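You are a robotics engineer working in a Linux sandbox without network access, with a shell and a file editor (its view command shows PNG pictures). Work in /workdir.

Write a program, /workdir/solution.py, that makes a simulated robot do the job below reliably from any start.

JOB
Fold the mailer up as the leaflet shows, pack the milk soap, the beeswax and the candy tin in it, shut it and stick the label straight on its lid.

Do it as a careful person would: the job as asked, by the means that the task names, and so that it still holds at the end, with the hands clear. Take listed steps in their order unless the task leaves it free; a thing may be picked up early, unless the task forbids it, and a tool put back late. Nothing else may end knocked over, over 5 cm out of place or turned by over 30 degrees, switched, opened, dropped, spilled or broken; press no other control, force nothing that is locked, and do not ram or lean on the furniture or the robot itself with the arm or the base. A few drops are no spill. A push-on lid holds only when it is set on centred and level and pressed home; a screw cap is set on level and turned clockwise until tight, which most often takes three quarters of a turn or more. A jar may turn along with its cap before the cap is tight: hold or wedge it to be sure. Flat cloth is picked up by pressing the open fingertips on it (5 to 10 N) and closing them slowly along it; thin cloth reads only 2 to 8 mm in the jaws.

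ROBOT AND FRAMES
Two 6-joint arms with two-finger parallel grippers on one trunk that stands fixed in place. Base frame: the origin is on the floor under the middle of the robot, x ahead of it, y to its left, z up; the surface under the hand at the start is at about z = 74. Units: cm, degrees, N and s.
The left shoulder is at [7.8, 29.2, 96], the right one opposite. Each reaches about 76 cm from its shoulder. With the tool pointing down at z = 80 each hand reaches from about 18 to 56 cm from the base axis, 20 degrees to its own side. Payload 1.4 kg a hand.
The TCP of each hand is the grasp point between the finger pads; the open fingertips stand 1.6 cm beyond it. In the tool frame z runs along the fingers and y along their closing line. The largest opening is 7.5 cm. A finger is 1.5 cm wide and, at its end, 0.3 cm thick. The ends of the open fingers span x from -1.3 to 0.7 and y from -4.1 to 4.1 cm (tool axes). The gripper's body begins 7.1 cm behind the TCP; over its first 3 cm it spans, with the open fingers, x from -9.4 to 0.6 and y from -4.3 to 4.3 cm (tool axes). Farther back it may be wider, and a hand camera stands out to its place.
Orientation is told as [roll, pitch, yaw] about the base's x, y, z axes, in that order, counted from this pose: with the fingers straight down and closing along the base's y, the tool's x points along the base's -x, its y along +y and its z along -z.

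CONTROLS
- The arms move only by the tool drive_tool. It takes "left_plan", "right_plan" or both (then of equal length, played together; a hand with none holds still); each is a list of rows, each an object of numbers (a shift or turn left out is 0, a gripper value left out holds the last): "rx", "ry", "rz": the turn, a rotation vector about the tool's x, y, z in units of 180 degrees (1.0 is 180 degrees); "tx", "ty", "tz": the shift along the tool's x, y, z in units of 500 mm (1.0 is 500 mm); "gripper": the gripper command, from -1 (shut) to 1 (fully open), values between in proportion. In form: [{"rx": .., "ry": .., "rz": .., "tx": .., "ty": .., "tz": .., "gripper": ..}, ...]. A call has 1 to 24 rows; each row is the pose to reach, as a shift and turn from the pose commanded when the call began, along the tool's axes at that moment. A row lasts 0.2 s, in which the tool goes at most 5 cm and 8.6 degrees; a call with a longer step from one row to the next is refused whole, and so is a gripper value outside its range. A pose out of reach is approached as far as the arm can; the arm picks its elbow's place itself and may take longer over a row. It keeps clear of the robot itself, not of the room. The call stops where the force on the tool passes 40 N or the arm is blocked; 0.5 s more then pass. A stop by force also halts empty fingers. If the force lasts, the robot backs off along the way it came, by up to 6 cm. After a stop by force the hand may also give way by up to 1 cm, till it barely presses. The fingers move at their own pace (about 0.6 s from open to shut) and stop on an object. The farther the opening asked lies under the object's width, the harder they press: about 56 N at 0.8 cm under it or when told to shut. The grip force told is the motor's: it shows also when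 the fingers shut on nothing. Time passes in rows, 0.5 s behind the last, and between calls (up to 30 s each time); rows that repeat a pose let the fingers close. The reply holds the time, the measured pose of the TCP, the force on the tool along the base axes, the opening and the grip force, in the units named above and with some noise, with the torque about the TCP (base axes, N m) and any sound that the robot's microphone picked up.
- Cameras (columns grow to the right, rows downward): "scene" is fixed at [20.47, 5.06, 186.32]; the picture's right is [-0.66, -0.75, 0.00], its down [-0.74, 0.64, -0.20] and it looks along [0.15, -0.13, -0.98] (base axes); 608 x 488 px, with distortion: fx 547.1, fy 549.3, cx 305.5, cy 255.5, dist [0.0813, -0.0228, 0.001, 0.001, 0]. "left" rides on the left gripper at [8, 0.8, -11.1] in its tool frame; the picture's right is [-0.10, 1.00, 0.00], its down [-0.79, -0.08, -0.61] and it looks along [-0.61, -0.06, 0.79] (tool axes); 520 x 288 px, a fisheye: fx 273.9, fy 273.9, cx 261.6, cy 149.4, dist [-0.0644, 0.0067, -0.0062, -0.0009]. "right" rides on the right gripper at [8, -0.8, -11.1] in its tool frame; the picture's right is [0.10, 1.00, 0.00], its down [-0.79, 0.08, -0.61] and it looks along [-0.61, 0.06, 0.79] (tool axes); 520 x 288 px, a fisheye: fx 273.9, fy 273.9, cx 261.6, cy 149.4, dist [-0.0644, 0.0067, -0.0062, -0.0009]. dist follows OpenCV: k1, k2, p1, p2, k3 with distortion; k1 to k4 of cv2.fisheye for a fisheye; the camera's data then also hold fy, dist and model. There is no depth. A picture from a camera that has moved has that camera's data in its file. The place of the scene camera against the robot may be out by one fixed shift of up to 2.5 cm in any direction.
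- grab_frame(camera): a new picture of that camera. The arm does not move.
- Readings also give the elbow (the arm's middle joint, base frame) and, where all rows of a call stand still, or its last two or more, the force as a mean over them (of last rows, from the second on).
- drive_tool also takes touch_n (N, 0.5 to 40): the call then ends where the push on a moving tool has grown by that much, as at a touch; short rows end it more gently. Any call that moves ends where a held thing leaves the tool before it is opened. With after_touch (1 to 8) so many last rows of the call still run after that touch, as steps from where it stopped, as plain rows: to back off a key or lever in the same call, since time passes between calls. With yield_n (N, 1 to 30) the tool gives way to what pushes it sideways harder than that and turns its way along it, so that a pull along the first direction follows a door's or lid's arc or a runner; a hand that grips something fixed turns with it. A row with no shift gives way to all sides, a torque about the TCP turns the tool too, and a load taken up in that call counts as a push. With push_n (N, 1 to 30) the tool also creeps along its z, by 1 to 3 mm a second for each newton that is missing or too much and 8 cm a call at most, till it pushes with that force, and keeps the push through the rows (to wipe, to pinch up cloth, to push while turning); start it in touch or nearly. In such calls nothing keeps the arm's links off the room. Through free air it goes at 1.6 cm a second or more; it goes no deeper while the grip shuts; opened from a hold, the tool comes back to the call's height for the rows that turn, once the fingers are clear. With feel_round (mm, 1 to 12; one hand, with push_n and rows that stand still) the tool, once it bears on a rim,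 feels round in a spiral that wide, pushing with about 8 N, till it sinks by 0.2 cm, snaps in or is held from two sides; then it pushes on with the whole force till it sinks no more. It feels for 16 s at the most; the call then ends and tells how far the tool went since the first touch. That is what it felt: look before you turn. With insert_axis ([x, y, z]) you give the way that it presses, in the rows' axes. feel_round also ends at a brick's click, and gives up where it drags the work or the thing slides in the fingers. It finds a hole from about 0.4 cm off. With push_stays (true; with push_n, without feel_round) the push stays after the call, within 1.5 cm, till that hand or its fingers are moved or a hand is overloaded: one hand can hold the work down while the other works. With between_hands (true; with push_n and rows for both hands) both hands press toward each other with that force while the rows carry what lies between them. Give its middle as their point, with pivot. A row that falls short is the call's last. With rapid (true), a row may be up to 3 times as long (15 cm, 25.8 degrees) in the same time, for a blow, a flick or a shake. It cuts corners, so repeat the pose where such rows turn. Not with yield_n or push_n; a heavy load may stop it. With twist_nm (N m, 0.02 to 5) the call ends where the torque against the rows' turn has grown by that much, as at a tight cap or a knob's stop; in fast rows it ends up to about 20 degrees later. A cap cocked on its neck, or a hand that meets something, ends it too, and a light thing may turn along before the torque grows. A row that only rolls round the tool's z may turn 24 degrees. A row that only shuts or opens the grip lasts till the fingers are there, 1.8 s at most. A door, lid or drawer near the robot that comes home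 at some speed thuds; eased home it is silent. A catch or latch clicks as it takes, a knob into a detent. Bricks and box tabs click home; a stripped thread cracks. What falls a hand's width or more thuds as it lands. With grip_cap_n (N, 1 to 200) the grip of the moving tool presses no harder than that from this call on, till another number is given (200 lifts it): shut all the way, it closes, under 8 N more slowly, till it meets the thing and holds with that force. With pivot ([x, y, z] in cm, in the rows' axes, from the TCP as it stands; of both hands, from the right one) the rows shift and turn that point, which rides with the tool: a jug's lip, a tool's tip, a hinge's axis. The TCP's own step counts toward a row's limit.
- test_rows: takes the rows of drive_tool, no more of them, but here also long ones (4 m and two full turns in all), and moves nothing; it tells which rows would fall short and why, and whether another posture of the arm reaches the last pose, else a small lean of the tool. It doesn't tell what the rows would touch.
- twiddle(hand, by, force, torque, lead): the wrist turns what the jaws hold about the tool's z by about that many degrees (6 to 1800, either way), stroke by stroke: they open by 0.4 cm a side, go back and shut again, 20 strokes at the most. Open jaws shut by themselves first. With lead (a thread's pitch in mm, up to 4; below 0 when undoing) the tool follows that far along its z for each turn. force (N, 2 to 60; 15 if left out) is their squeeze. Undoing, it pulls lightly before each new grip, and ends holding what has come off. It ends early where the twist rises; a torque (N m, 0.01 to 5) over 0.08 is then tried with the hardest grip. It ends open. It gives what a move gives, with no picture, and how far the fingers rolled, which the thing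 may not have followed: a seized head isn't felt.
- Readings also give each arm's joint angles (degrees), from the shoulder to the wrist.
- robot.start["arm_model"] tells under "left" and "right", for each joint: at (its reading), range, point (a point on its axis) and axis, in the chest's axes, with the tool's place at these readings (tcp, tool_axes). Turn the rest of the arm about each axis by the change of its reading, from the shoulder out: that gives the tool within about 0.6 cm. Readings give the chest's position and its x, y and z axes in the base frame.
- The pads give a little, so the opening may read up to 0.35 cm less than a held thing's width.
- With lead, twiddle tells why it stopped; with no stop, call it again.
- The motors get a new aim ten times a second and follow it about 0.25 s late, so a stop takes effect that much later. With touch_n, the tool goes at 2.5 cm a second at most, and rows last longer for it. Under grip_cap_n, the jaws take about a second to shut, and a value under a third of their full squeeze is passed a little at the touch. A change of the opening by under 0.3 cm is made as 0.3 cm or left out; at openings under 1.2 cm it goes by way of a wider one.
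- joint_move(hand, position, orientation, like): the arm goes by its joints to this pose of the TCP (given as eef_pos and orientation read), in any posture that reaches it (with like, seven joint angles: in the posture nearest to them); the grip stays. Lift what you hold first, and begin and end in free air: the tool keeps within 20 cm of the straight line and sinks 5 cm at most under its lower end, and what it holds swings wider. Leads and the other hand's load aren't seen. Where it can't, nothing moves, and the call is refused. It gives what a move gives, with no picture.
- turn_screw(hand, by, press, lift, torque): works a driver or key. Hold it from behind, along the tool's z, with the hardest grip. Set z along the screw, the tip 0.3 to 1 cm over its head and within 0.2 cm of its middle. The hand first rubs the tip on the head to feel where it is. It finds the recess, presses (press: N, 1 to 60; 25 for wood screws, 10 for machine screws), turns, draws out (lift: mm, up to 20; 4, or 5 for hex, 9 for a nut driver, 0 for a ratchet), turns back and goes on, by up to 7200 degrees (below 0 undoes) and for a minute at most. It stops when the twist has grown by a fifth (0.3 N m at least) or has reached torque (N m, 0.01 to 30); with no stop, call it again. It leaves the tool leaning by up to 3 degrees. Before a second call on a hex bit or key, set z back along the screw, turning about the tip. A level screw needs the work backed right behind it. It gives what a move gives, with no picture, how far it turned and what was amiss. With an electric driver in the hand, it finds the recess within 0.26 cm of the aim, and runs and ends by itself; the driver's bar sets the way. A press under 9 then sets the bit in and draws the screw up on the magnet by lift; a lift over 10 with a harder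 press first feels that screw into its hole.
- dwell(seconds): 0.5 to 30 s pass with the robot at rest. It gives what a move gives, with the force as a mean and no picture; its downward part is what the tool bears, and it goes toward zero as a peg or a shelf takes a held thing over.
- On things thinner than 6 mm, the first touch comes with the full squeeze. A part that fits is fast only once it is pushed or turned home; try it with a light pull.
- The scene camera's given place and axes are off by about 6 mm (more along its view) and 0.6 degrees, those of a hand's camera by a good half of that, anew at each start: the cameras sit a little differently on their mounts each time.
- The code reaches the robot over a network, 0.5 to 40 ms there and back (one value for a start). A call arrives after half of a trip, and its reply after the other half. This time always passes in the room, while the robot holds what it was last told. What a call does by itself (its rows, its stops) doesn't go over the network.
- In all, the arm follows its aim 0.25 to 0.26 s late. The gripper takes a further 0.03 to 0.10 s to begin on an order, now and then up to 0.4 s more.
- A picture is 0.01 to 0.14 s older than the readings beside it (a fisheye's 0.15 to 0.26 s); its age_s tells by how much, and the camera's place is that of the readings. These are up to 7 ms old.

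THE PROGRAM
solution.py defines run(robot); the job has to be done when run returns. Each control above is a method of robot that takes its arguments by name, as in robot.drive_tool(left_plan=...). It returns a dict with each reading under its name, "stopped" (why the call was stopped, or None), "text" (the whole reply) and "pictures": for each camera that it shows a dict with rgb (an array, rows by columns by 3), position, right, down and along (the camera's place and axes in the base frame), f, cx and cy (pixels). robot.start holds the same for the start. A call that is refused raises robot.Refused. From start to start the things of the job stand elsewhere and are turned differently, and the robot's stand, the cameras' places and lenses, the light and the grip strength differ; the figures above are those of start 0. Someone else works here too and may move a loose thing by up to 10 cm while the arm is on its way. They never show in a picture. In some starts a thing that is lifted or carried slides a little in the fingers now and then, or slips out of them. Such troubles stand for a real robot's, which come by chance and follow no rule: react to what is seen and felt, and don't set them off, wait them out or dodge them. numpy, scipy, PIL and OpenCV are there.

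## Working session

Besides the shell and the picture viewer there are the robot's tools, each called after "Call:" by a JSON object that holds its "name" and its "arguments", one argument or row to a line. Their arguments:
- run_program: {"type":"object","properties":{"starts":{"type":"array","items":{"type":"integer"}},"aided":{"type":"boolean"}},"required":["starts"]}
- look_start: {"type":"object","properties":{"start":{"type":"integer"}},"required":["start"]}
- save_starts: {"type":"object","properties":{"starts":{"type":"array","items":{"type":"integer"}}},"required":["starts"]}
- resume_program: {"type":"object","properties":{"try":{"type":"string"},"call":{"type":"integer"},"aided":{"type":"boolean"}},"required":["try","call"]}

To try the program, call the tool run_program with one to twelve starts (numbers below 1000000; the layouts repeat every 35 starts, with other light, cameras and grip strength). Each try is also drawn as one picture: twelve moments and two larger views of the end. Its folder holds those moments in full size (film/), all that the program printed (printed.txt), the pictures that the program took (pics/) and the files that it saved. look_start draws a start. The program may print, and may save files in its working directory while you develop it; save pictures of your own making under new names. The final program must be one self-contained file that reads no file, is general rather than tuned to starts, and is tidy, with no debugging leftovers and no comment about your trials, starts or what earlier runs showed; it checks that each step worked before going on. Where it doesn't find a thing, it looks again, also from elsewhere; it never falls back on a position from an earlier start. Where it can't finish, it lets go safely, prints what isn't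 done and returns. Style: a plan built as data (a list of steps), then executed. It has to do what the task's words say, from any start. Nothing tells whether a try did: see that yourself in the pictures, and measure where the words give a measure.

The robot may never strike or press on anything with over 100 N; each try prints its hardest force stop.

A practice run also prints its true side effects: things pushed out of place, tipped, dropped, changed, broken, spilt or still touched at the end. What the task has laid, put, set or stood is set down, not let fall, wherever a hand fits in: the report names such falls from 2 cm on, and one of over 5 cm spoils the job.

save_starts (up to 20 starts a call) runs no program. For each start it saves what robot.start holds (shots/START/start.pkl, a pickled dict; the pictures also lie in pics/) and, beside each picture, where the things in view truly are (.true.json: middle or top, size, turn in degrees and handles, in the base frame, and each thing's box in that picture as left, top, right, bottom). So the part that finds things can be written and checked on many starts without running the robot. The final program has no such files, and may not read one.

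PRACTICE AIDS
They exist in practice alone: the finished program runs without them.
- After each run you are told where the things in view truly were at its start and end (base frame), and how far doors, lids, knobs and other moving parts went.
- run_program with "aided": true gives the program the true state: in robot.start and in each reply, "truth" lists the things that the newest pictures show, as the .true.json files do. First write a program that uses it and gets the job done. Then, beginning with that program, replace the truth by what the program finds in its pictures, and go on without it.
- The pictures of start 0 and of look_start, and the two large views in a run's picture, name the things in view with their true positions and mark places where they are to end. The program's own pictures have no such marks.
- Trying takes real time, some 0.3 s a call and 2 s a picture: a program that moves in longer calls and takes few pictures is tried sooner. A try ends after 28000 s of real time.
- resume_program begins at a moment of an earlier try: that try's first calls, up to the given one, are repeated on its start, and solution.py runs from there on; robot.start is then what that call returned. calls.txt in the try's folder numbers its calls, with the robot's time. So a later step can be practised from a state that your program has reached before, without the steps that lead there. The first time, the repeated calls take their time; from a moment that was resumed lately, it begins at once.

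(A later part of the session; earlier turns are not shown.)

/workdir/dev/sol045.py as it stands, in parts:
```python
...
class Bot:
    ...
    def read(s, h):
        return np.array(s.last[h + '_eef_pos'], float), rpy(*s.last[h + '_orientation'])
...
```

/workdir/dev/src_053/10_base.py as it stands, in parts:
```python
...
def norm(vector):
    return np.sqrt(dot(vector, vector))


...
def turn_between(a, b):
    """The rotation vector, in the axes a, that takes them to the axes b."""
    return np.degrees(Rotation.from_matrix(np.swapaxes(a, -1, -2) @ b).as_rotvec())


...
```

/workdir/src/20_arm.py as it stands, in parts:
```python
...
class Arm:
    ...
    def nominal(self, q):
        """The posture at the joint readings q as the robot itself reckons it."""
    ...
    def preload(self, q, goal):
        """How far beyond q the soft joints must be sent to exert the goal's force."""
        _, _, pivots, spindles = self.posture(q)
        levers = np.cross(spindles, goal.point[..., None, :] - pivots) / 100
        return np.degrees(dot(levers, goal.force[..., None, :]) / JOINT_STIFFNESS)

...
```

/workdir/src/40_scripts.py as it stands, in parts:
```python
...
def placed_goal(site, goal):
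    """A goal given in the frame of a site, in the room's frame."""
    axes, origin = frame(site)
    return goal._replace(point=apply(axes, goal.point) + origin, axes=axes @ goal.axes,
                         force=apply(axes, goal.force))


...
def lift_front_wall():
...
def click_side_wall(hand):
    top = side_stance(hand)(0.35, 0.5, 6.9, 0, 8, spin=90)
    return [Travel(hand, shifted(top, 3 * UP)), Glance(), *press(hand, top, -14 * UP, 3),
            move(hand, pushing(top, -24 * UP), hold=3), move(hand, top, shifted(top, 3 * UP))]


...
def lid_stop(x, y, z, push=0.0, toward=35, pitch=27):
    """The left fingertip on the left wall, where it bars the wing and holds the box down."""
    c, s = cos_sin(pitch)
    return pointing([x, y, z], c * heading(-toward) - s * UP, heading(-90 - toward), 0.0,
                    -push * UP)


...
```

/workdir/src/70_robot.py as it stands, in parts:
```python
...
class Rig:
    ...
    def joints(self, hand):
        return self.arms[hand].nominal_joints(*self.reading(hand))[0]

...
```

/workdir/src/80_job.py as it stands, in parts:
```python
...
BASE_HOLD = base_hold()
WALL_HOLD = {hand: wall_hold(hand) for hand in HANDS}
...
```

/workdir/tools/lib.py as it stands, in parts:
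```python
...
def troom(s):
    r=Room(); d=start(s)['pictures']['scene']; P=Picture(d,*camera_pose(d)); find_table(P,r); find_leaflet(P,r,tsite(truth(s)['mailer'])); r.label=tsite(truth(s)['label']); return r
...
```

```bash
cd /workdir; cut -c1-200 runs/055_start0/trace.txt | sed -n '17,125p'
```

```text
 919 #426    l [-3.5  6.9  6.4] err[-0.1  0.2 -0.1] F[-2  0 14] w0.0 g43 | M[43.7 -3.9  0. ] t0 Lw 88 lid 40 Rw 88 
 921 #427    r [-6.3  0.  17.4] err[-0.5 -0.4 -0.5] F[3 0 2] w6.0 g0 | M[43.7 -3.9 -1. ] t0 Lw 89 lid 48 Rw 88 tuck 10 
 922 #428    r [-6.9 -0.  16.3] err[-0.4 -0.4 -0.6] F[2 0 5] w6.0 g0 | M[43.7 -3.9 -1. ] t0 Lw 89 lid 48 Rw 88 tuck 23 
 923 #429    r [-7.3 -0.  15.1] err[-0.3 -0.4 -0.7] F[1 0 4] w6.0 g0 | M[43.7 -3.9 -1. ] t0 Lw 89 lid 48 Rw 88 tuck 36 
 924 #430    r [-7.2  0.  13.9] err[-0.2 -0.5 -0.7] F[ 0 -1  3] w6.02 g0 | M[43.7 -3.9 -1. ] t0 Lw 89 lid 48 Rw 88 tuck 51 
 925 #431    r [-6.9  0.  12.6] err[-0.1 -0.5 -0.4] F[-2 -1  3] w5.74 g0 | M[43.7 -3.9 -1. ] t0 Lw 89 lid 48 Rw 88 tuck 62 
 926 #432    r [-6.1 -0.  11.6] err[-0.2 -0.6  0. ] F[-5 -1  4] w5.76 g2 | M[43.7 -3.9 -1. ] t0 Lw 89 lid 50 Rw 88 tuck 69 
 928 #433    r [-5.2  0.  10.8] err[ 0.  -0.5 -0. ] F[-2  0  4] w5.5 g2 | M[43.7 -3.9 -1. ] t0 Lw 89 lid 51 Rw 88 tuck 86 
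 929 #434    r [-4.   0.  10.4] err[ 0.2 -0.5  0.2] F[0 0 3] w4.66 g0 | M[43.7 -3.9 -1. ] t0 Lw 89 lid 51 Rw 88 tuck 105 
 929 #435 SLIP stopped in row 2 (right hand): the held  M[44.  -3.9 -1. ] t0 Lw 88 lid 46 Rw 88 tuck 110
 932 #436    l [-3.6  6.8  7.1] err[0. 0. 0.] F[0 0 0] w0.0 g43 | M[44.1 -3.9 -2. ] t0 Lw 88 lid 44 Rw 88 tuck 111 
 932 #436    r [-1.2 -0.2 12. ] err[0. 0. 0.] F[-1 -1  2] w3.98 g2 | M[44.1 -3.9 -2. ] t0 Lw 88 lid 44 Rw 88 tuck 111 
 932 #436 TROUBLE stopped in row 3 (left hand): the arm was blocked (hand on something outside); the commanded pose is now the measured one | M[44.1 -3.9 -2. ] t0 Lw 88 lid 44 Rw 88 tuck 111
 934 #438    l [-3.6  6.8  7.1] err[ 0.1 -0.1  0.3] F[0 1 2] w1.18 g0 | M[44.1 -3.9 -2. ] t0 Lw 88 lid 43 Rw 88 tuck 112 
 935 #439    l [-8.   9.9 10.7] err[-0.3  0.3 -0.8] F[ 1 -1 -2] w1.2 g0 | M[44.1 -3.8 -2. ] t0 Lw 88 lid 43 Rw 88 tuck 111 
 937 #440    r [-1.2 -0.2 12. ] err[-0.   0.1  0. ] F[0 0 2] w5.18 g0 | M[44.3 -3.8 -1. ] t0 Lw 88 lid 44 Rw 88 tuck 102 
 938 #441    r [-3.1 -2.8 18.1] err[-0.2 -0.  -0.5] F[-1  0 -1] w5.18 g0 | M[44.4 -3.9 -1. ] t0 Lw 87 lid 36 Rw 87 tuck 64 
 945 #443    travel l [21.6 45.6 99. ] | M[44.4 -3.9 -1. ] t0 Lw 87 lid 36 Rw 87 tuck 64
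 951 #444    travel r [ 21.6 -45.6  99. ] | M[44.4 -3.9 -1. ] t0 Lw 87 lid 36 Rw 87 tuck 64
 953 #447    travel l [21.6 45.6 99. ] | M[44.4 -3.9 -1. ] t0 Lw 87 lid 36 Rw 87 tuck 64
 954 #448    travel r [ 21.6 -45.6  99. ] | M[44.4 -3.9 -1. ] t0 Lw 87 lid 36 Rw 87 tuck 64
 959 #449    travel r [ 43.  -23.1  90.7] | M[44.4 -3.9 -1. ] t0 Lw 87 lid 36 Rw 87 tuck 64
 965 #452    travel r [ 21.6 -45.6  99. ] | M[44.4 -3.9 -1. ] t0 Lw 87 lid 36 Rw 87 tuck 64
 965 #453  LOOK [44.7 -3.8 -1.4] Lw 89 lid 37 Rw 83 tuck 63 | d [ 0.3  0.1 -0.4] M[44.4 -3.9 -1. ] t0 Lw 87 lid 36 Rw 87 tuck 64
 965 #453 STEP 24 place the box for closing
 965 #453 STEP 25 shut the lid with its wings and its flap inside
 971 #454    travel r [39.2 -5.7 91.7] | M[44.4 -3.9 -1. ] t0 Lw 87 lid 36 Rw 87 tuck 64
 978 #457    travel l [39.   8.8 83.5] | M[44.4 -3.9 -1. ] t0 Lw 87 lid 36 Rw 87 tuck 64
 979 #458    r [-6.1 -2.  14.5] err[ 0.4 -0.   0.3] F[ 0 -3  3] w4.85 g0 | M[44.5 -3.8 -1. ] t0 Lw 87 lid 37 Rw 87 tuck 64 
 983 #459    l [-3.5  6.9  6.4] err[ 0.2  0.1 -0.2] F[-4  2 14] w0.0 g43 | M[44.6 -4.  -2. ] t0 Lw 88 lid 37 Rw 87 tuck 64 
 986 #460    r [-6.6  0.  12.2] err[ 0.9 -0.6 -0.2] F[-1 -1  2] w5.88 g0 | M[45.7 -3.5  5. ] t0 Lw 88 lid 49 Rw 88 tuck 64 
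 987 #461    r [-6.1 -0.  11.6] err[ 1.5 -0.6 -0.5] F[-4 -1  2] w5.88 g0 | M[45.7 -3.5  5. ] t0 Lw 88 lid 49 Rw 88 tuck 79 
 988 #462    r [-5.2 -0.  10.8] err[ 1.5 -0.4 -0.3] F[1 1 0] w5.47 g0 | M[45.7 -3.5  5. ] t0 Lw 88 lid 49 Rw 88 tuck 94 
 989 #463    r [-4.   0.  10.4] err[ 1.2 -0.3  0.3] F[0 0 2] w4.54 g1 | M[45.7 -3.5  5. ] t0 Lw 88 lid 48 Rw 88 tuck 105 
 990 #464    r [-3.2 -0.  10.4] err[ 0.7 -0.2  0.3] F[4 0 2] w3.82 g3 | M[45.7 -3.5  4. ] t0 Lw 88 lid 48 Rw 88 tuck 112 
 994 #465    l [-4. 16. 10.] err[0.1 0.1 0. ] F[ 0 -1 -3] w0.0 g42 | M[45.7 -3.5  4. ] t0 Lw 88 lid 48 Rw 88 tuck 111 
 999 #466    travel l [21.6 45.6 99. ] | M[45.7 -3.5  4. ] t0 Lw 88 lid 48 Rw 88 tuck 111
1000 #467    r [-3.5  0.   9.7] err[-0.1 -0.4 -0.2] F[-1  0  4] w4.03 g3 | M[45.7 -3.5  4. ] t0 Lw 88 lid 58 Rw 88 tuck 102 
1002 #468    r [-3.7  0.   8.9] err[-0.5 -0.5 -0.7] F[0 1 2] w4.08 g1 | M[45.7 -3.5  4. ] t0 Lw 89 lid 67 Rw 89 tuck 92 
1003 #469    r [-4.  -0.   8.1] err[-0.5 -0.6 -0.7] F[ 0 -1  2] w4.44 g2 | M[45.8 -3.5  4. ] t0 Lw 89 lid 71 Rw 89 tuck 86 
1004 #470    r [-4.2 -0.   7.4] err[-0.5 -0.6 -0.7] F[2 0 2] w4.49 g1 | M[45.8 -3.5  4. ] t0 Lw 89 lid 75 Rw 89 tuck 82 
1006 #471    r [-4.3 -0.   6.7] err[-0.6 -0.6 -0.8] F[1 0 4] w4.49 g1 | M[45.8 -3.5  4. ] t0 Lw 89 lid 78 Rw 89 tuck 81 
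1008 #472    r [-0.9 -0.   8.9] err[-0.9 -0.8 -1.3] F[-1  0  2] w4.49 g0 | M[45.3 -3.6  3. ] t0 Lw 89 lid 84 Rw 89 tuck 63 
1009 #473    r [-1.  -0.   8.4] err[-0.6 -0.8 -0.9] F[ 0 -1  2] w4.49 g1 | M[45.3 -3.6  3. ] t0 Lw 89 lid 84 Rw 89 tuck 62 
1010 #474    r [-1.1 -0.   8. ] err[-0.1 -0.7 -0.5] F[ 0 -1  4] w5.95 g0 | M[45.6 -3.6  3. ] t0 Lw 89 lid 85 Rw 89 tuck 59 
1012 #475    r [-1.2 -0.   7.2] err[ 0.2 -0.6  0. ] F[-1 -2  7] w7.44 g0 | M[45.8 -3.6  3. ] t0 Lw 89 lid 86 Rw 89 tuck 55 
1013 #476    r [-1.2 -0.   6.8] err[ 0.2 -0.6  0.4] F[ 0  0 11] w7.44 g0 | M[45.8 -3.6  3. ] t0 Lw 89 lid 86 Rw 89 tuck 51 
1014 #477    r [-1.2 -0.   6.8] err[-0.  -0.7  0.1] F[ 1 -1 18] w7.44 g0 | M[45.8 -3.6  3. ] t0 Lw 89 lid 87 Rw 89 tuck 43 
1016 #478    r [-1.2 -0.  10.8] err[ 0.2 -0.5 -0. ] F[ 0  0 -1] w7.44 g0 | M[45.8 -3.6  3. ] t0 Lw 89 lid 68 Rw 89 tuck 51 
1022 #479    travel r [ 21.6 -45.6  99. ] | M[45.8 -3.6  3. ] t0 Lw 89 lid 68 Rw 89 tuck 51
1027 #480    travel r [ 43.8 -23.1  90.7] | M[45.8 -3.6  3. ] t0 Lw 89 lid 68 Rw 89 tuck 51
1033 #483    travel r [ 21.6 -45.6  99. ] | M[45.8 -3.6  3. ] t0 Lw 89 lid 68 Rw 89 tuck 51
1033 #484  LOOK [46.2 -3.6  2.8] Lw 75 lid 69 Rw 90 tuck 51 | d [ 0.4  0.  -0.2] M[45.8 -3.6  3. ] t0 Lw 89 lid 68 Rw 89 tuck 51
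1033 #484 TROUBLE the wings and the flap are not all inside the box | M[45.8 -3.6  3. ] t0 Lw 89 lid 68 Rw 89 tuck 51
1036 #488    travel l [21.6 45.6 99. ] | M[45.8 -3.6  3. ] t0 Lw 89 lid 68 Rw 89 tuck 51
1036 #489    travel r [ 21.6 -45.6  99. ] | M[45.8 -3.6  3. ] t0 Lw 89 lid 68 Rw 89 tuck 51
1041 #490    travel r [ 45.2 -22.9  90.7] | M[45.8 -3.6  3. ] t0 Lw 89 lid 68 Rw 89 tuck 51
1047 #493    travel r [ 21.6 -45.6  99. ] | M[45.8 -3.6  3. ] t0 Lw 89 lid 68 Rw 89 tuck 51
1047 #494  LOOK [46.2 -3.6  2.8] Lw 77 lid 69 Rw 90 tuck 50 | d [ 0.4  0.  -0.2] M[45.8 -3.6  3. ] t0 Lw 89 lid 68 Rw 89 tuck 51
1047 #494 STEP 24 place the box for closing
1047 #494 STEP 25 shut the lid with its wings and its flap inside
1054 #496    travel l [41.   7.3 82.9] | M[45.8 -3.6  3. ] t0 Lw 89 lid 68 Rw 89 tuck 51
1055 #498    l [-4.6  9.1  7.9] err[ 0.  -0.1 -0.2] F[0 0 1] w0.0 g43 | M[45.8 -3.6  3. ] t0 Lw 89 lid 68 Rw 89 tuck 51 
1056 #499    l [-4.6  9.1  6.9] err[ 0.  -0.  -0.2] F[-2  0  9] w0.0 g43 | M[45.8 -3.6  3. ] t0 Lw 89 lid 68 Rw 89 tuck 51 
1062 #500    travel r [ 38.1 -15.6  83.3] | M[45.8 -3.6  3. ] t0 Lw 89 lid 68 Rw 89 tuck 51
1064 #501    r [-7.9 -6.   7.4] err[-0.3  0.1  0.2] F[ 0 -1  2] w4.44 g0 | M[45.8 -3.6  3. ] t0 Lw 89 lid 67 Rw 89 tuck 51 
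1068 #502    r [-4.7 -6.  16.1] err[ 0.2 -0.1  0.2] F[ 0  0 -2] w4.46 g1 | M[45.5 -3.8  1. ] t1 Lw 83 lid 26 Rw 84 tuck 43 
1070 #503    r [ -5.9 -11.7  16.6] err[ 0.  -0.  -0.1] F[-2  2  0] w4.44 g0 | M[45.5 -3.8  1. ] t0 Lw 83 lid 26 Rw 84 tuck 51 
1071 #504    l [-4.6 11.1  8.9] err[0.4 0.1 0.1] F[-1 -1 -1] w0.0 g43 | M[45.5 -3.8  1. ] t0 Lw 83 lid 26 Rw 84 tuck 51 
1078 #506    travel l [21.6 45.6 99. ] | M[45.5 -3.8  1. ] t0 Lw 83 lid 26 Rw 84 tuck 51
1083 #507    travel r [ 21.6 -45.6  99. ] | M[45.5 -3.8  1. ] t0 Lw 83 lid 26 Rw 84 tuck 51
1088 #508    travel r [ 45.2 -22.9  90.7] | M[45.5 -3.8  1. ] t0 Lw 83 lid 26 Rw 84 tuck 51
1093 #511    travel r [ 21.6 -45.6  99. ] | M[45.5 -3.8  1. ] t0 Lw 83 lid 26 Rw 84 tuck 51
1093 #512  LOOK [45.9 -3.8  0.4] Lw 77 lid 27 Rw 83 tuck 49 | d [ 0.4  0.  -0.6] M[45.5 -3.8  1. ] t0 Lw 83 lid 26 Rw 84 tuck 51
1099 #513    travel r [42.3 -5.8 94.7] | M[45.5 -3.8  1. ] t0 Lw 83 lid 26 Rw 84 tuck 51
1106 #516    travel l [39.8  8.7 83.5] | M[45.5 -3.8  1. ] t0 Lw 83 lid 26 Rw 84 tuck 51
1108 #517    r [-6.2 -2.  15.6] err[0.  0.1 0.1] F[-1 -2  1] w6.1 g0 | M[45.5 -3.8  1. ] t0 Lw 84 lid 28 Rw 85 tuck 65 
1112 #518    l [-3.5  6.9  6.4] err[-0.1  0.1 -0.2] F[-3  2 15] w0.0 g43 | M[45.6 -3.9  1. ] t0 Lw 84 lid 28 Rw 85 tuck 65 
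1114 #519    r [-7.1  0.  13.3] err[ 1.6 -1.   1.3] F[-3 -4  9] w5.18 g0 | M[45.6 -3.9  1. ] t0 Lw 84 lid 29 Rw 85 tuck 93 
1115 #520    r [-6.9 -0.  12.6] err[ 1.5 -1.   1.7] F[-7 -5 11] w5.57 g0 | M[45.6 -3.9  1. ] t0 Lw 84 lid 30 Rw 84 tuck 104 
1116 #521    r [-6.1 -0.  11.6] err[3.9 0.5 2.3] F[-3 -1  8] w5.88 g0 | M[48.2 -2.2 17. ] t0 Lw 84 lid 32 Rw 84 tuck 97 
1117 #522    r [-5.2  0.  10.8] err[3.3 0.6 3. ] F[-2 -1  8] w5.57 g0 | M[48.2 -2.2 17. ] t0 Lw 84 lid 32 Rw 84 tuck 96 
1118 #523    r [-4.   0.  10.4] err[3.1 0.7 3.5] F[-2 -1 10] w4.66 g0 | M[48.2 -2.2 17. ] t0 Lw 83 lid 32 Rw 84 tuck 97 
1119 #524    r [-3.2  0.  10.4] err[2.7 0.8 3.4] F[-1 -2  9] w4.08 g0 | M[48.2 -2.2 17. ] t0 Lw 84 lid 33 Rw 85 tuck 100 
1123 #525    l [-4. 16. 10.] err[-0.1  0.   0.1] F[-1  0 -2] w0.0 g43 | M[48.2 -2.2 17. ] t0 Lw 84 lid 33 Rw 85 tuck 101 
1128 #526    travel l [21.6 45.6 99. ] | M[49.5 -1.8 21. ] t0 Lw 88 lid 55 Rw 88 tuck 73
1129 #527    r [-3.5  0.   9.7] err[-0.7 -0.7 -0.9] F[ 0 -1  2] w4.06 g0 | M[49.7 -1.6 22. ] t0 Lw 89 lid 68 Rw 89 tuck 70 
1130 #528    r [-3.7 -0.   8.9] err[-1.3 -1.  -1.7] F[2 1 0] w4.06 g0 | M[49.7 -1.6 22. ] t0 Lw 89 lid 72 Rw 89 tuck 68 
1131 #529    r [-4.  -0.   8.1] err[-1.3 -1.  -1.5] F[ 1  0 -1] w4.37 g0 | M[49.8 -1.6 22. ] t0 Lw 89 lid 72 Rw 89 tuck 65 
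1133 #530    r [-4.2 -0.   7.4] err[-1.4 -1.2 -1.5] F[ 0  1 -1] w4.37 g0 | M[49.8 -1.6 22. ] t0 Lw 89 lid 72 Rw 89 tuck 65 
1134 #531    r [-4.3 -0.   6.7] err[-1.5 -1.1 -1.5] F[ 0 -1  2] w4.37 g0 | M[49.8 -1.6 22. ] t0 Lw 89 lid 72 Rw 89 tuck 66 
1136 #532    r [-0.9  0.   8.9] err[-2.7 -1.8 -3. ] F[-1 -1  0] w4.37 g0 | M[49.8 -1.6 22. ] t0 Lw 89 lid 72 Rw 89 tuck 65 
1137 #533    r [-1.  -0.   8.4] err[-2.4 -1.7 -2.5] F[-2 -1  0] w4.66 g0 | M[49.8 -1.6 22. ] t0 Lw 89 lid 72 Rw 89 tuck 66 
1139 #534    r [-1.1 -0.   8. ] err[-2.  -1.6 -2.2] F[-2  0  1] w6.0 g0 | M[50.1 -1.5 23. ] t0 Lw 89 lid 72 Rw 89 tuck 68 
1140 #535    r [-1.2  0.   7.2] err[-2.1 -1.6 -2.2] F[-2 -1  1] w7.39 g0 | M[50.3 -1.4 23. ] t0 Lw 89 lid 72 Rw 89 tuck 70 
1141 #536    r [-1.2 -0.   6.8] err[-2.1 -1.6 -2.2] F[0 1 2] w7.39 g0 | M[50.3 -1.4 23. ] t0 Lw 89 lid 72 Rw 89 tuck 70 
1142 #537    r [-1.2 -0.   6.8] err[-4.9 -3.4 -5.2] F[0 0 2] w7.42 g0 | M[50.3 -1.4 23. ] t0 Lw 89 lid 72 Rw 89 tuck 65 
1144 #538    r [-1.2 -0.  10.8] err[-0.2 -0.2 -0.3] F[-1  0 -1] w7.42 g0 | M[52.  -0.6 20. ] t0 Lw 88 lid 52 Rw 88 tuck 64 
1150 #539    travel r [ 21.6 -45.6  99. ] | M[52.  -0.6 20. ] t0 Lw 88 lid 52 Rw 88 tuck 64
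1155 #540    travel r [ 45.  -23.1  90.7] | M[52.  -0.6 20. ] t0 Lw 88 lid 52 Rw 88 tuck 64
1161 #543    travel r [ 21.6 -45.6  99. ] | M[52.  -0.6 20. ] t0 Lw 88 lid 52 Rw 88 tuck 64
1161 #544  LOOK [52.5 -0.7 20.3] Lw 90 lid 52 Rw 90 tuck 61 | d [ 0.5 -0.1  0.3] M[52.  -0.6 20. ] t0 Lw 88 lid 52 Rw 88 tuck 64
1161 #544 TROUBLE the wings and the flap are not all inside the box | M[52.  -0.6 20. ] t0 Lw 88 lid 52 Rw 88 tuck 64
1163 #547 END M[52.  -0.6 20. ] t0 Lw 88 lid 52 Rw 88 tuck 64 milk soap inM [-0.6 -4.7  1.3] yaw 1 tilt 0 beeswax inM [-0.7  6.2  1.1] yaw -6 tilt 0 candy tin inM [-1.3  1.2  1.2] yaw 54 tilt 0 label 
```

```bash
cd /workdir; grep -h -o "stopped in row [0-9]* ([a-z]* hand): the held.*" -r runs/*/printed.txt | cut -c1-260 | sort | uniq -c | sort -rn | head -5
```

```text
      4 stopped in row 2 (right hand): the held thing left the tool; the commanded pose is now the measured one
      2 stopped in row 4 (right hand): the held thing left the tool; the commanded pose is now the measured one']
      2 stopped in row 3 (right hand): the held thing left the tool; the commanded pose is now the measured one']
      1 stopped in row 5 (left hand): the held thing left the tool; the commanded pose is now the measured one']
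      1 stopped in row 4 (left hand): the held thing left the tool; the commanded pose is now the measured one | M[45.2  2.  -9. ] t0 back 90 front 90 Lbe 90 Lfe 90 Li 90 Lo 90 Lt 90 Rbe 90 Rfe 90 Ri 90 Ro 90 Rt 89
```

```bash
cd /workdir; ls runs/055_start0 runs/055_start0/film runs/055_start0/pics | head -70; grep -h -A2 SLIP runs/053_start{0,1,2}/trace.txt | cut -c1-150 | head -30
```

```text
runs/055_start0:
calls.txt
film
film.png
log.pkl
pics
printed.txt
solution.py
trace.txt

runs/055_start0/film:
00_869s.png
01_870s.png
02_885s.png
03_932s.png
04_971s.png
05_1027s.png
06_1033s.png
07_1047s.png
08_1093s.png
09_1161s.png
10_1161s.png
11_1163s.png

runs/055_start0/pics:
453_scene.json
453_scene.png
455_scene.json
455_scene.png
460_scene.json
460_scene.png
487_scene.json
487_scene.png
501_right.json
501_right.png
503_scene.json
503_scene.png
505_scene.json
505_scene.png
533_right.json
533_right.png
535_scene.json
535_scene.png
536_scene.json
536_scene.png
543_right.json
543_right.png
545_scene.json
545_scene.png
548_scene.json
548_scene.png
561_right.json
561_right.png
563_scene.json
563_scene.png
565_scene.json
565_scene.png
593_right.json
593_right.png
596_scene.json
596_scene.png
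597_scene.json
597_scene.png
 583 #248 SLIP stopped in row 1 (right hand): the held  M[39.1 11.2  6. ] t0 back 86 front 90 Lbe -13 Lfe -11 Rbe 90 Rfe 90 Ri 93 Ro 90 Rt 77
 587 #249    r [-1.  -9.   1.2] err[ 0.3 -0.1  0.5] F[ 0 -1  3] w0.85 g60 | M[39.1 11.3  6. ] t0 back 86 front 90 Lbe -13 Lfe -11 Rbe 90 Rfe 90 Ri 110
 588 #250    r [-1.  -9.   3.6] err[ 0.1 -0.3 -0.3] F[-1 -1 -1] w2.05 g0 | M[39.1 11.3  6. ] t0 back 86 front 90 Lbe -13 Lfe -11 Rbe 90 Rfe 90 Ri 101 
```

```bash
cd /workdir; for k in 0 1 2 3 4 5 6 8 9 10 11; do echo "== $k"; awk '/SLIP/{f=1; n=0; print substr($0,1,60)} f&&/^ *[0-9]+ #[0-9]+    l \[/{print substr($0,1,90); if(++n>=2)f=0}' runs/053_start$k/trace.txt | head -8; done | head -50; cat runs/055_start0/calls.txt | sed -n '432,440p'
```

```text
== 0
== 1
== 2
 583 #248 SLIP stopped in row 1 (right hand): the held  M[39
 603 #258    l [-5.6  4.3  3.8] err[ 0.  -0.  -0.1] F[0 2 0] w0.23 g60 | M[39.1 11.3  6. ]
 604 #259    l [-5.6  4.3  3.8] err[ 0.   0.1 -0.1] F[0 0 0] w3.02 g0 | M[39.1 11.3  6. ] 
== 3
== 4
== 5
 945 #400 SLIP stopped in row 6 (left hand): the held t M[45
 954 #405    l [-3.  15.   4.5] err[-0.2 -0.1 -0.2] F[ 0  1 -1] w1.2 g0 | M[45.3 -4.4  1. 
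 955 #406    l [-6.  15.  10.7] err[-0.   0.  -0.2] F[ 0 -1 -1] w1.2 g0 | M[45.3 -4.4  1. 
== 6
== 8
== 9
== 10
== 11
 639 #285 SLIP stopped in row 1 (left hand): the held t M[49
 643 #286    l [-1.   9.   1.2] err[0.5 0.  0.6] F[0 0 5] w0.85 g46 | M[49.3  2.1 12. ] t0
 644 #287    l [-1.   9.   3.6] err[-0.1  0.3 -0.3] F[ 0 -1 -1] w2.04 g0 | M[49.3  2.1 12.
432 926.4 s drive_tool
433 928.0 s drive_tool
434 929.1 s drive_tool
435 930.5 s drive_tool
436 932.3 s drive_tool
437 932.4 s grab_frame
438 933.9 s drive_tool
439 935.4 s drive_tool
440 937.0 s drive_tool
```

```bash
cd /workdir; cat > /tmp/t.py <<'EOF'
exec(open('/workdir/tools/lib.py').read())
r=troom(0)
def lag(h,g,site):
    a=r.arms[h]; g=placed_goal(np.array(site,float),g); q=a.joints(g)[0]; p=a.preload(q,g)
    A,B=a.nominal(q),a.nominal(q+p); t=lambda P:P.tip-1.6*P.axes[:,2]
    return (t(B)-t(A)).round(1), round(norm(t(B)-t(A)),1), round(norm(turn_between(A.axes,B.axes)),1), p.round(1)
print('stop',lag('left',lid_stop(-3.5,6.9,6.4,12),(44,-4,0)))
print('base',lag('right',BASE_HOLD.bear[-1].goals['right'][-1],(42,8,90)))
print('wall',lag('left',WALL_HOLD['left'].bear[-1].goals['left'][-1],(42,8,0)))
for e in lift_front_wall():
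    if isinstance(e,Move) and 'left' in e.goals and e.goals['left'][-1].force.any(): print('lift',lag('left',e.goals['left'][-1],(42,8,90)))
print('click',lag('left',click_side_wall('left')[-2].goals['left'][-1],(48,-4,6)))
EOF
python3 /tmp/t.py; grep -h -B3 "blocked" runs/05[23]_start*/trace.txt | cut -c1-170 | head -20
```

```text
stop (array([-5.5,  3.9, -8.4]), np.float64(10.7), np.float64(21.3), array([ 0. ,  3.6,  2.2, 15.5,  1.7, -2.7]))
base (array([ -5. ,  -6.1, -10.5]), np.float64(13.1), np.float64(22.8), array([ 0.3,  7.2,  3.6,  8.1, 15.8, -4.3]))
wall (array([-4. ,  3.2, -3.5]), np.float64(6.2), np.float64(11.5), array([ 0. ,  4.3,  2.9,  3.5,  4.3, -0. ]))
lift (array([-3.3,  1.2, -2.8]), np.float64(4.4), np.float64(7.4), array([0.5, 3.7, 2. , 1.2, 2.7, 0. ]))
lift (array([-5.5,  3.9, -4.8]), np.float64(8.3), np.float64(14.8), array([0.5, 5.6, 3.1, 4.8, 5.9, 0. ]))
click (array([-4.8,  1.2, -7.9]), np.float64(9.3), np.float64(13.2), array([ 0. ,  7.8,  4.2, -0.6, -6.7,  0.8]))
```

```bash
cd /workdir; for k in 14 18 20; do echo "== $k"; awk '/STEP 2[56]/{n++} n>=1' runs/052_start$k/trace.txt | grep -E "^ *[0-9]+ #[0-9]+    [lr] \[" | sed -E 's/(back|front|Lbe|Lfe|Li|Lo|Lt|Rbe|Rfe|Ri|Ro|Rt) -?[0-9]+ //g' | awk '/tuck/' | head -22 | cut -c1-140; done
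```

```text
== 14
== 18
 914 #432    r [-12.1 -33.    7.5] err[-0.1 -0.1 -0.2] F[-1  0  0] w2.97 g0 | M[44.1 -1.   0. ] t0 Lw 89 lid 91 Rw 89 tuck 88 
 916 #433    r [-11.  -33.3   8.8] err[0. 0. 0.] F[1 0 0] w0.02 g56 | M[44.1 -1.   0. ] t0 Lw 89 lid 91 Rw 89 tuck 88 
 919 #437    r [-11.  -33.3   8.8] err[0.1 0.  0.1] F[1 0 0] w1.21 g0 | M[44.1 -1.   0. ] t0 Lw 89 lid 91 Rw 89 tuck 88 
 920 #438    r [-14.5 -31.   14.1] err[-0.1  0.  -0.2] F[ 0 -1 -1] w1.21 g0 | M[44.1 -1.   0. ] t0 Lw 89 lid 91 Rw 89 tuck 88 
 944 #449    r [-11.1 -33.    7.5] err[-0.1 -0.1 -0.1] F[1 0 2] w3.01 g0 | M[44.1 -1.   0. ] t0 Lw 89 lid 91 Rw 89 tuck 88 
 949 #450    r [-10.5 -33.3   8.3] err[0. 0. 0.] F[-1  3  4] w0.04 g14 | M[44.1 -1.   0. ] t0 Lw 89 lid 91 Rw 89 tuck 88 
 955 #454    r [-10.5 -33.3   8.3] err[-0.1  0.2 -0.4] F[0 0 1] w1.23 g0 | M[44.1 -1.   0. ] t0 Lw 89 lid 91 Rw 89 tuck 88 
 956 #455    r [-13.8 -31.1  13.8] err[-0.6 -0.  -0.8] F[ 0 -2 -2] w1.23 g0 | M[44.1 -1.   0. ] t0 Lw 89 lid 91 Rw 89 tuck 88 
 978 #466    r [-10.9 -32.8   7.5] err[ 0.  -0.1 -0.1] F[-1  1  1] w3.04 g0 | M[44.1 -1.   0. ] t0 Lw 89 lid 91 Rw 89 tuck 88 
 981 #467    r [-10.9 -32.8   7.5] err[ 0.5 -0.4  0.8] F[-5  2  8] w0.02 g52 | M[44.1 -1.   0. ] t0 Lw 89 lid 91 Rw 89 tuck 88 
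 985 #468    r [-18.9 -27.7  16.5] err[-0.1 -0.  -0.1] F[-1 -1 -2] w0.02 g53 | M[44.1 -1.   0. ] t0 Lw 89 lid 91 Rw 89 tuck 88 
 990 #471    r [-2.9 -0.   7.6] err[0.1 0.1 0.1] F[1 1 2] w0.02 g53 | M[44.1 -1.   0. ] t0 Lw 89 lid 91 Rw 89 tuck 88 label inM [0.  0.  7.7
1000 #474    l [3.  0.  7.6] err[-0.1 -0.2  0.1] F[1 1 0] w0.0 g43 | M[44.1 -1.   0. ] t0 Lw 89 lid 91 Rw 89 tuck 88 label inM [ 0.  -0.1  7
1002 #475    l [3.  0.  6.6] err[-0.1 -0.2  0.5] F[ 1  1 10] w0.0 g43 | M[44.1 -1.   0. ] t0 Lw 89 lid 91 Rw 89 tuck 88 label inM [ 0.  -0.1
1003 #476    r [-2.6 -0.   8.1] err[-0.  -0.1 -0.3] F[-1  0 -3] w1.32 g0 | M[44.1 -1.   0. ] t0 Lw 89 lid 91 Rw 89 tuck 88 label inM [-0.2 -
1005 #477    r [-7.1  0.   8.1] err[-0.1  0.1 -0.2] F[ 1  1 -1] w1.32 g0 | M[44.1 -1.   0. ] t0 Lw 89 lid 91 Rw 89 tuck 88 label inM [-0.3 -
1006 #478    r [-8.6 -0.  12.1] err[-0.1 -0.  -0.2] F[ 1  0 -2] w1.32 g0 | M[44.1 -1.   0. ] t0 Lw 89 lid 91 Rw 89 tuck 88 label inM [-0.3 -
1014 #481    l [3.  0.  8.6] err[-0.6  0.1 -0.8] F[-1  1 -1] w0.0 g44 | M[44.1 -1.   0. ] t0 Lw 89 lid 91 Rw 89 tuck 88 label inM [-0.3 -0.1
1032 #487    l [ 2.  -2.2  7.9] err[-0.1  0.  -0. ] F[-2  1 -1] w3.26 g0 | M[44.1 -1.   0. ] t0 Lw 89 lid 91 Rw 89 tuck 88 
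1035 #488    l [ 2.  -0.   7.9] err[-0.   0.1 -0. ] F[ 3 -1 -1] w3.26 g0 | M[44.1 -1.   0. ] t0 Lw 89 lid 91 Rw 89 tuck 88 
1038 #489    l [2.  2.2 7.9] err[-0.2  0.1 -0.2] F[ 0  1 -1] w3.26 g0 | M[44.1 -1.   0. ] t0 Lw 89 lid 92 Rw 89 tuck 88 
1042 #490    l [-2.  -2.2  7.9] err[-0.2  0.  -0.6] F[ 0  0 -1] w3.26 g0 | M[44.1 -1.   0. ] t0 Lw 89 lid 92 Rw 89 tuck 88 
== 20
 990 #451    r [  3.2 -27.6  15.2] err[-0.   0.1 -0.1] F[1 1 0] w4.12 g0 | M[41.5  1.6  1. ] t0 Lw 89 lid 91 Rw 89 tuck 88 
 992 #452    r [  2.  -28.5  22. ] err[-0.2  0.2 -0.6] F[ 0  0 -2] w4.12 g0 | M[41.5  1.6  1. ] t0 Lw 89 lid 91 Rw 89 tuck 88 
1017 #464    r [  4.4 -26.4   7.5] err[-0.3 -0.  -0.1] F[0 0 1] w2.9 g0 | M[41.5  1.6  1. ] t0 Lw 89 lid 91 Rw 89 tuck 88 
1019 #465    r [  4.4 -26.4   7.5] err[-0.6 -0.4 -0.2] F[ 0 -1  1] w0.0 g40 | M[41.5  1.6  1. ] t0 Lw 89 lid 91 Rw 89 tuck 88 
1022 #466    r [  2.4 -28.   16.5] err[-0.4 -0.2 -0.3] F[ 0  0 -2] w0.0 g41 | M[41.5  1.6  1. ] t0 Lw 89 lid 91 Rw 89 tuck 88 
1030 #469    r [-2.9 -0.   7.6] err[-0.1 -0.   0.1] F[0 0 2] w0.0 g40 | M[41.5  1.6  1. ] t0 Lw 89 lid 91 Rw 89 tuck 88 label inM [  7.  -24
1039 #472    l [3.  0.  7.6] err[-0.1 -0.1  0.1] F[1 0 0] w0.0 g40 | M[41.5  1.6  1. ] t0 Lw 89 lid 91 Rw 89 tuck 88 label inM [  7.  -24.7 
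1041 #473    l [3.  0.  6.6] err[-0.1 -0.1  0.5] F[0 1 9] w0.0 g40 | M[41.5  1.6  1. ] t0 Lw 89 lid 91 Rw 89 tuck 88 label inM [  7.  -24.7 
1042 #474    r [-2.6  0.   8.1] err[-0.2 -0.2 -0.3] F[-1  0 -2] w1.29 g0 | M[41.5  1.6  1. ] t0 Lw 89 lid 91 Rw 89 tuck 88 label inM [  7.  
1044 #475    r [-7.1 -0.   8.1] err[-0.2  0.1 -0.3] F[ 1  1 -1] w1.29 g0 | M[41.5  1.6  1. ] t0 Lw 89 lid 91 Rw 89 tuck 88 label inM [  7.  
1045 #476    r [-8.6  0.  12.1] err[-0.   0.1 -0.2] F[ 1  0 -1] w1.29 g0 | M[41.5  1.6  1. ] t0 Lw 89 lid 91 Rw 89 tuck 88 label inM [  7.  
1053 #479    l [3.  0.  8.6] err[-0.5  0.  -0.6] F[ 0  1 -1] w0.0 g40 | M[41.5  1.6  1. ] t0 Lw 89 lid 91 Rw 89 tuck 88 label inM [  7.  -24
1069 #485    l [ 2.  -2.2  7.9] err[-0.5  0.2 -0.4] F[ 2 -2 -1] w3.4 g0 | M[41.5  1.6  1. ] t0 Lw 89 lid 91 Rw 89 tuck 88 
1072 #486    l [2.  0.  7.9] err[-0.2  0.2 -0.3] F[-1  0 -2] w3.4 g0 | M[41.5  1.6  1. ] t0 Lw 89 lid 91 Rw 89 tuck 88 
1075 #487    l [2.  2.2 7.9] err[-0.4  0.1 -0.5] F[ 2 -1 -2] w3.4 g0 | M[41.5  1.6  1. ] t0 Lw 89 lid 92 Rw 89 tuck 88 
1080 #488    l [-2.  -2.2  7.9] err[-0.4  0.  -0.4] F[ 3 -2  0] w3.4 g0 | M[41.5  1.6  1. ] t0 Lw 89 lid 92 Rw 89 tuck 88 
1083 #489    l [-2.  -0.   7.9] err[-0.2  0.1 -0.5] F[ 0 -1 -2] w3.4 g0 | M[41.5  1.6  1. ] t0 Lw 89 lid 92 Rw 89 tuck 88 
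1086 #490    l [-2.   2.2  7.9] err[-0.1  0.1 -0.1] F[ 1 -1 -1] w3.4 g0 | M[41.5  1.6  1. ] t0 Lw 89 lid 92 Rw 89 tuck 88 
1086 #491    l [-2.   2.2 10.6] err[ 0.1 -0.1  0. ] F[ 0  0 -1] w3.4 g0 | M[41.5  1.6  1. ] t0 Lw 89 lid 92 Rw 89 tuck 88 
```

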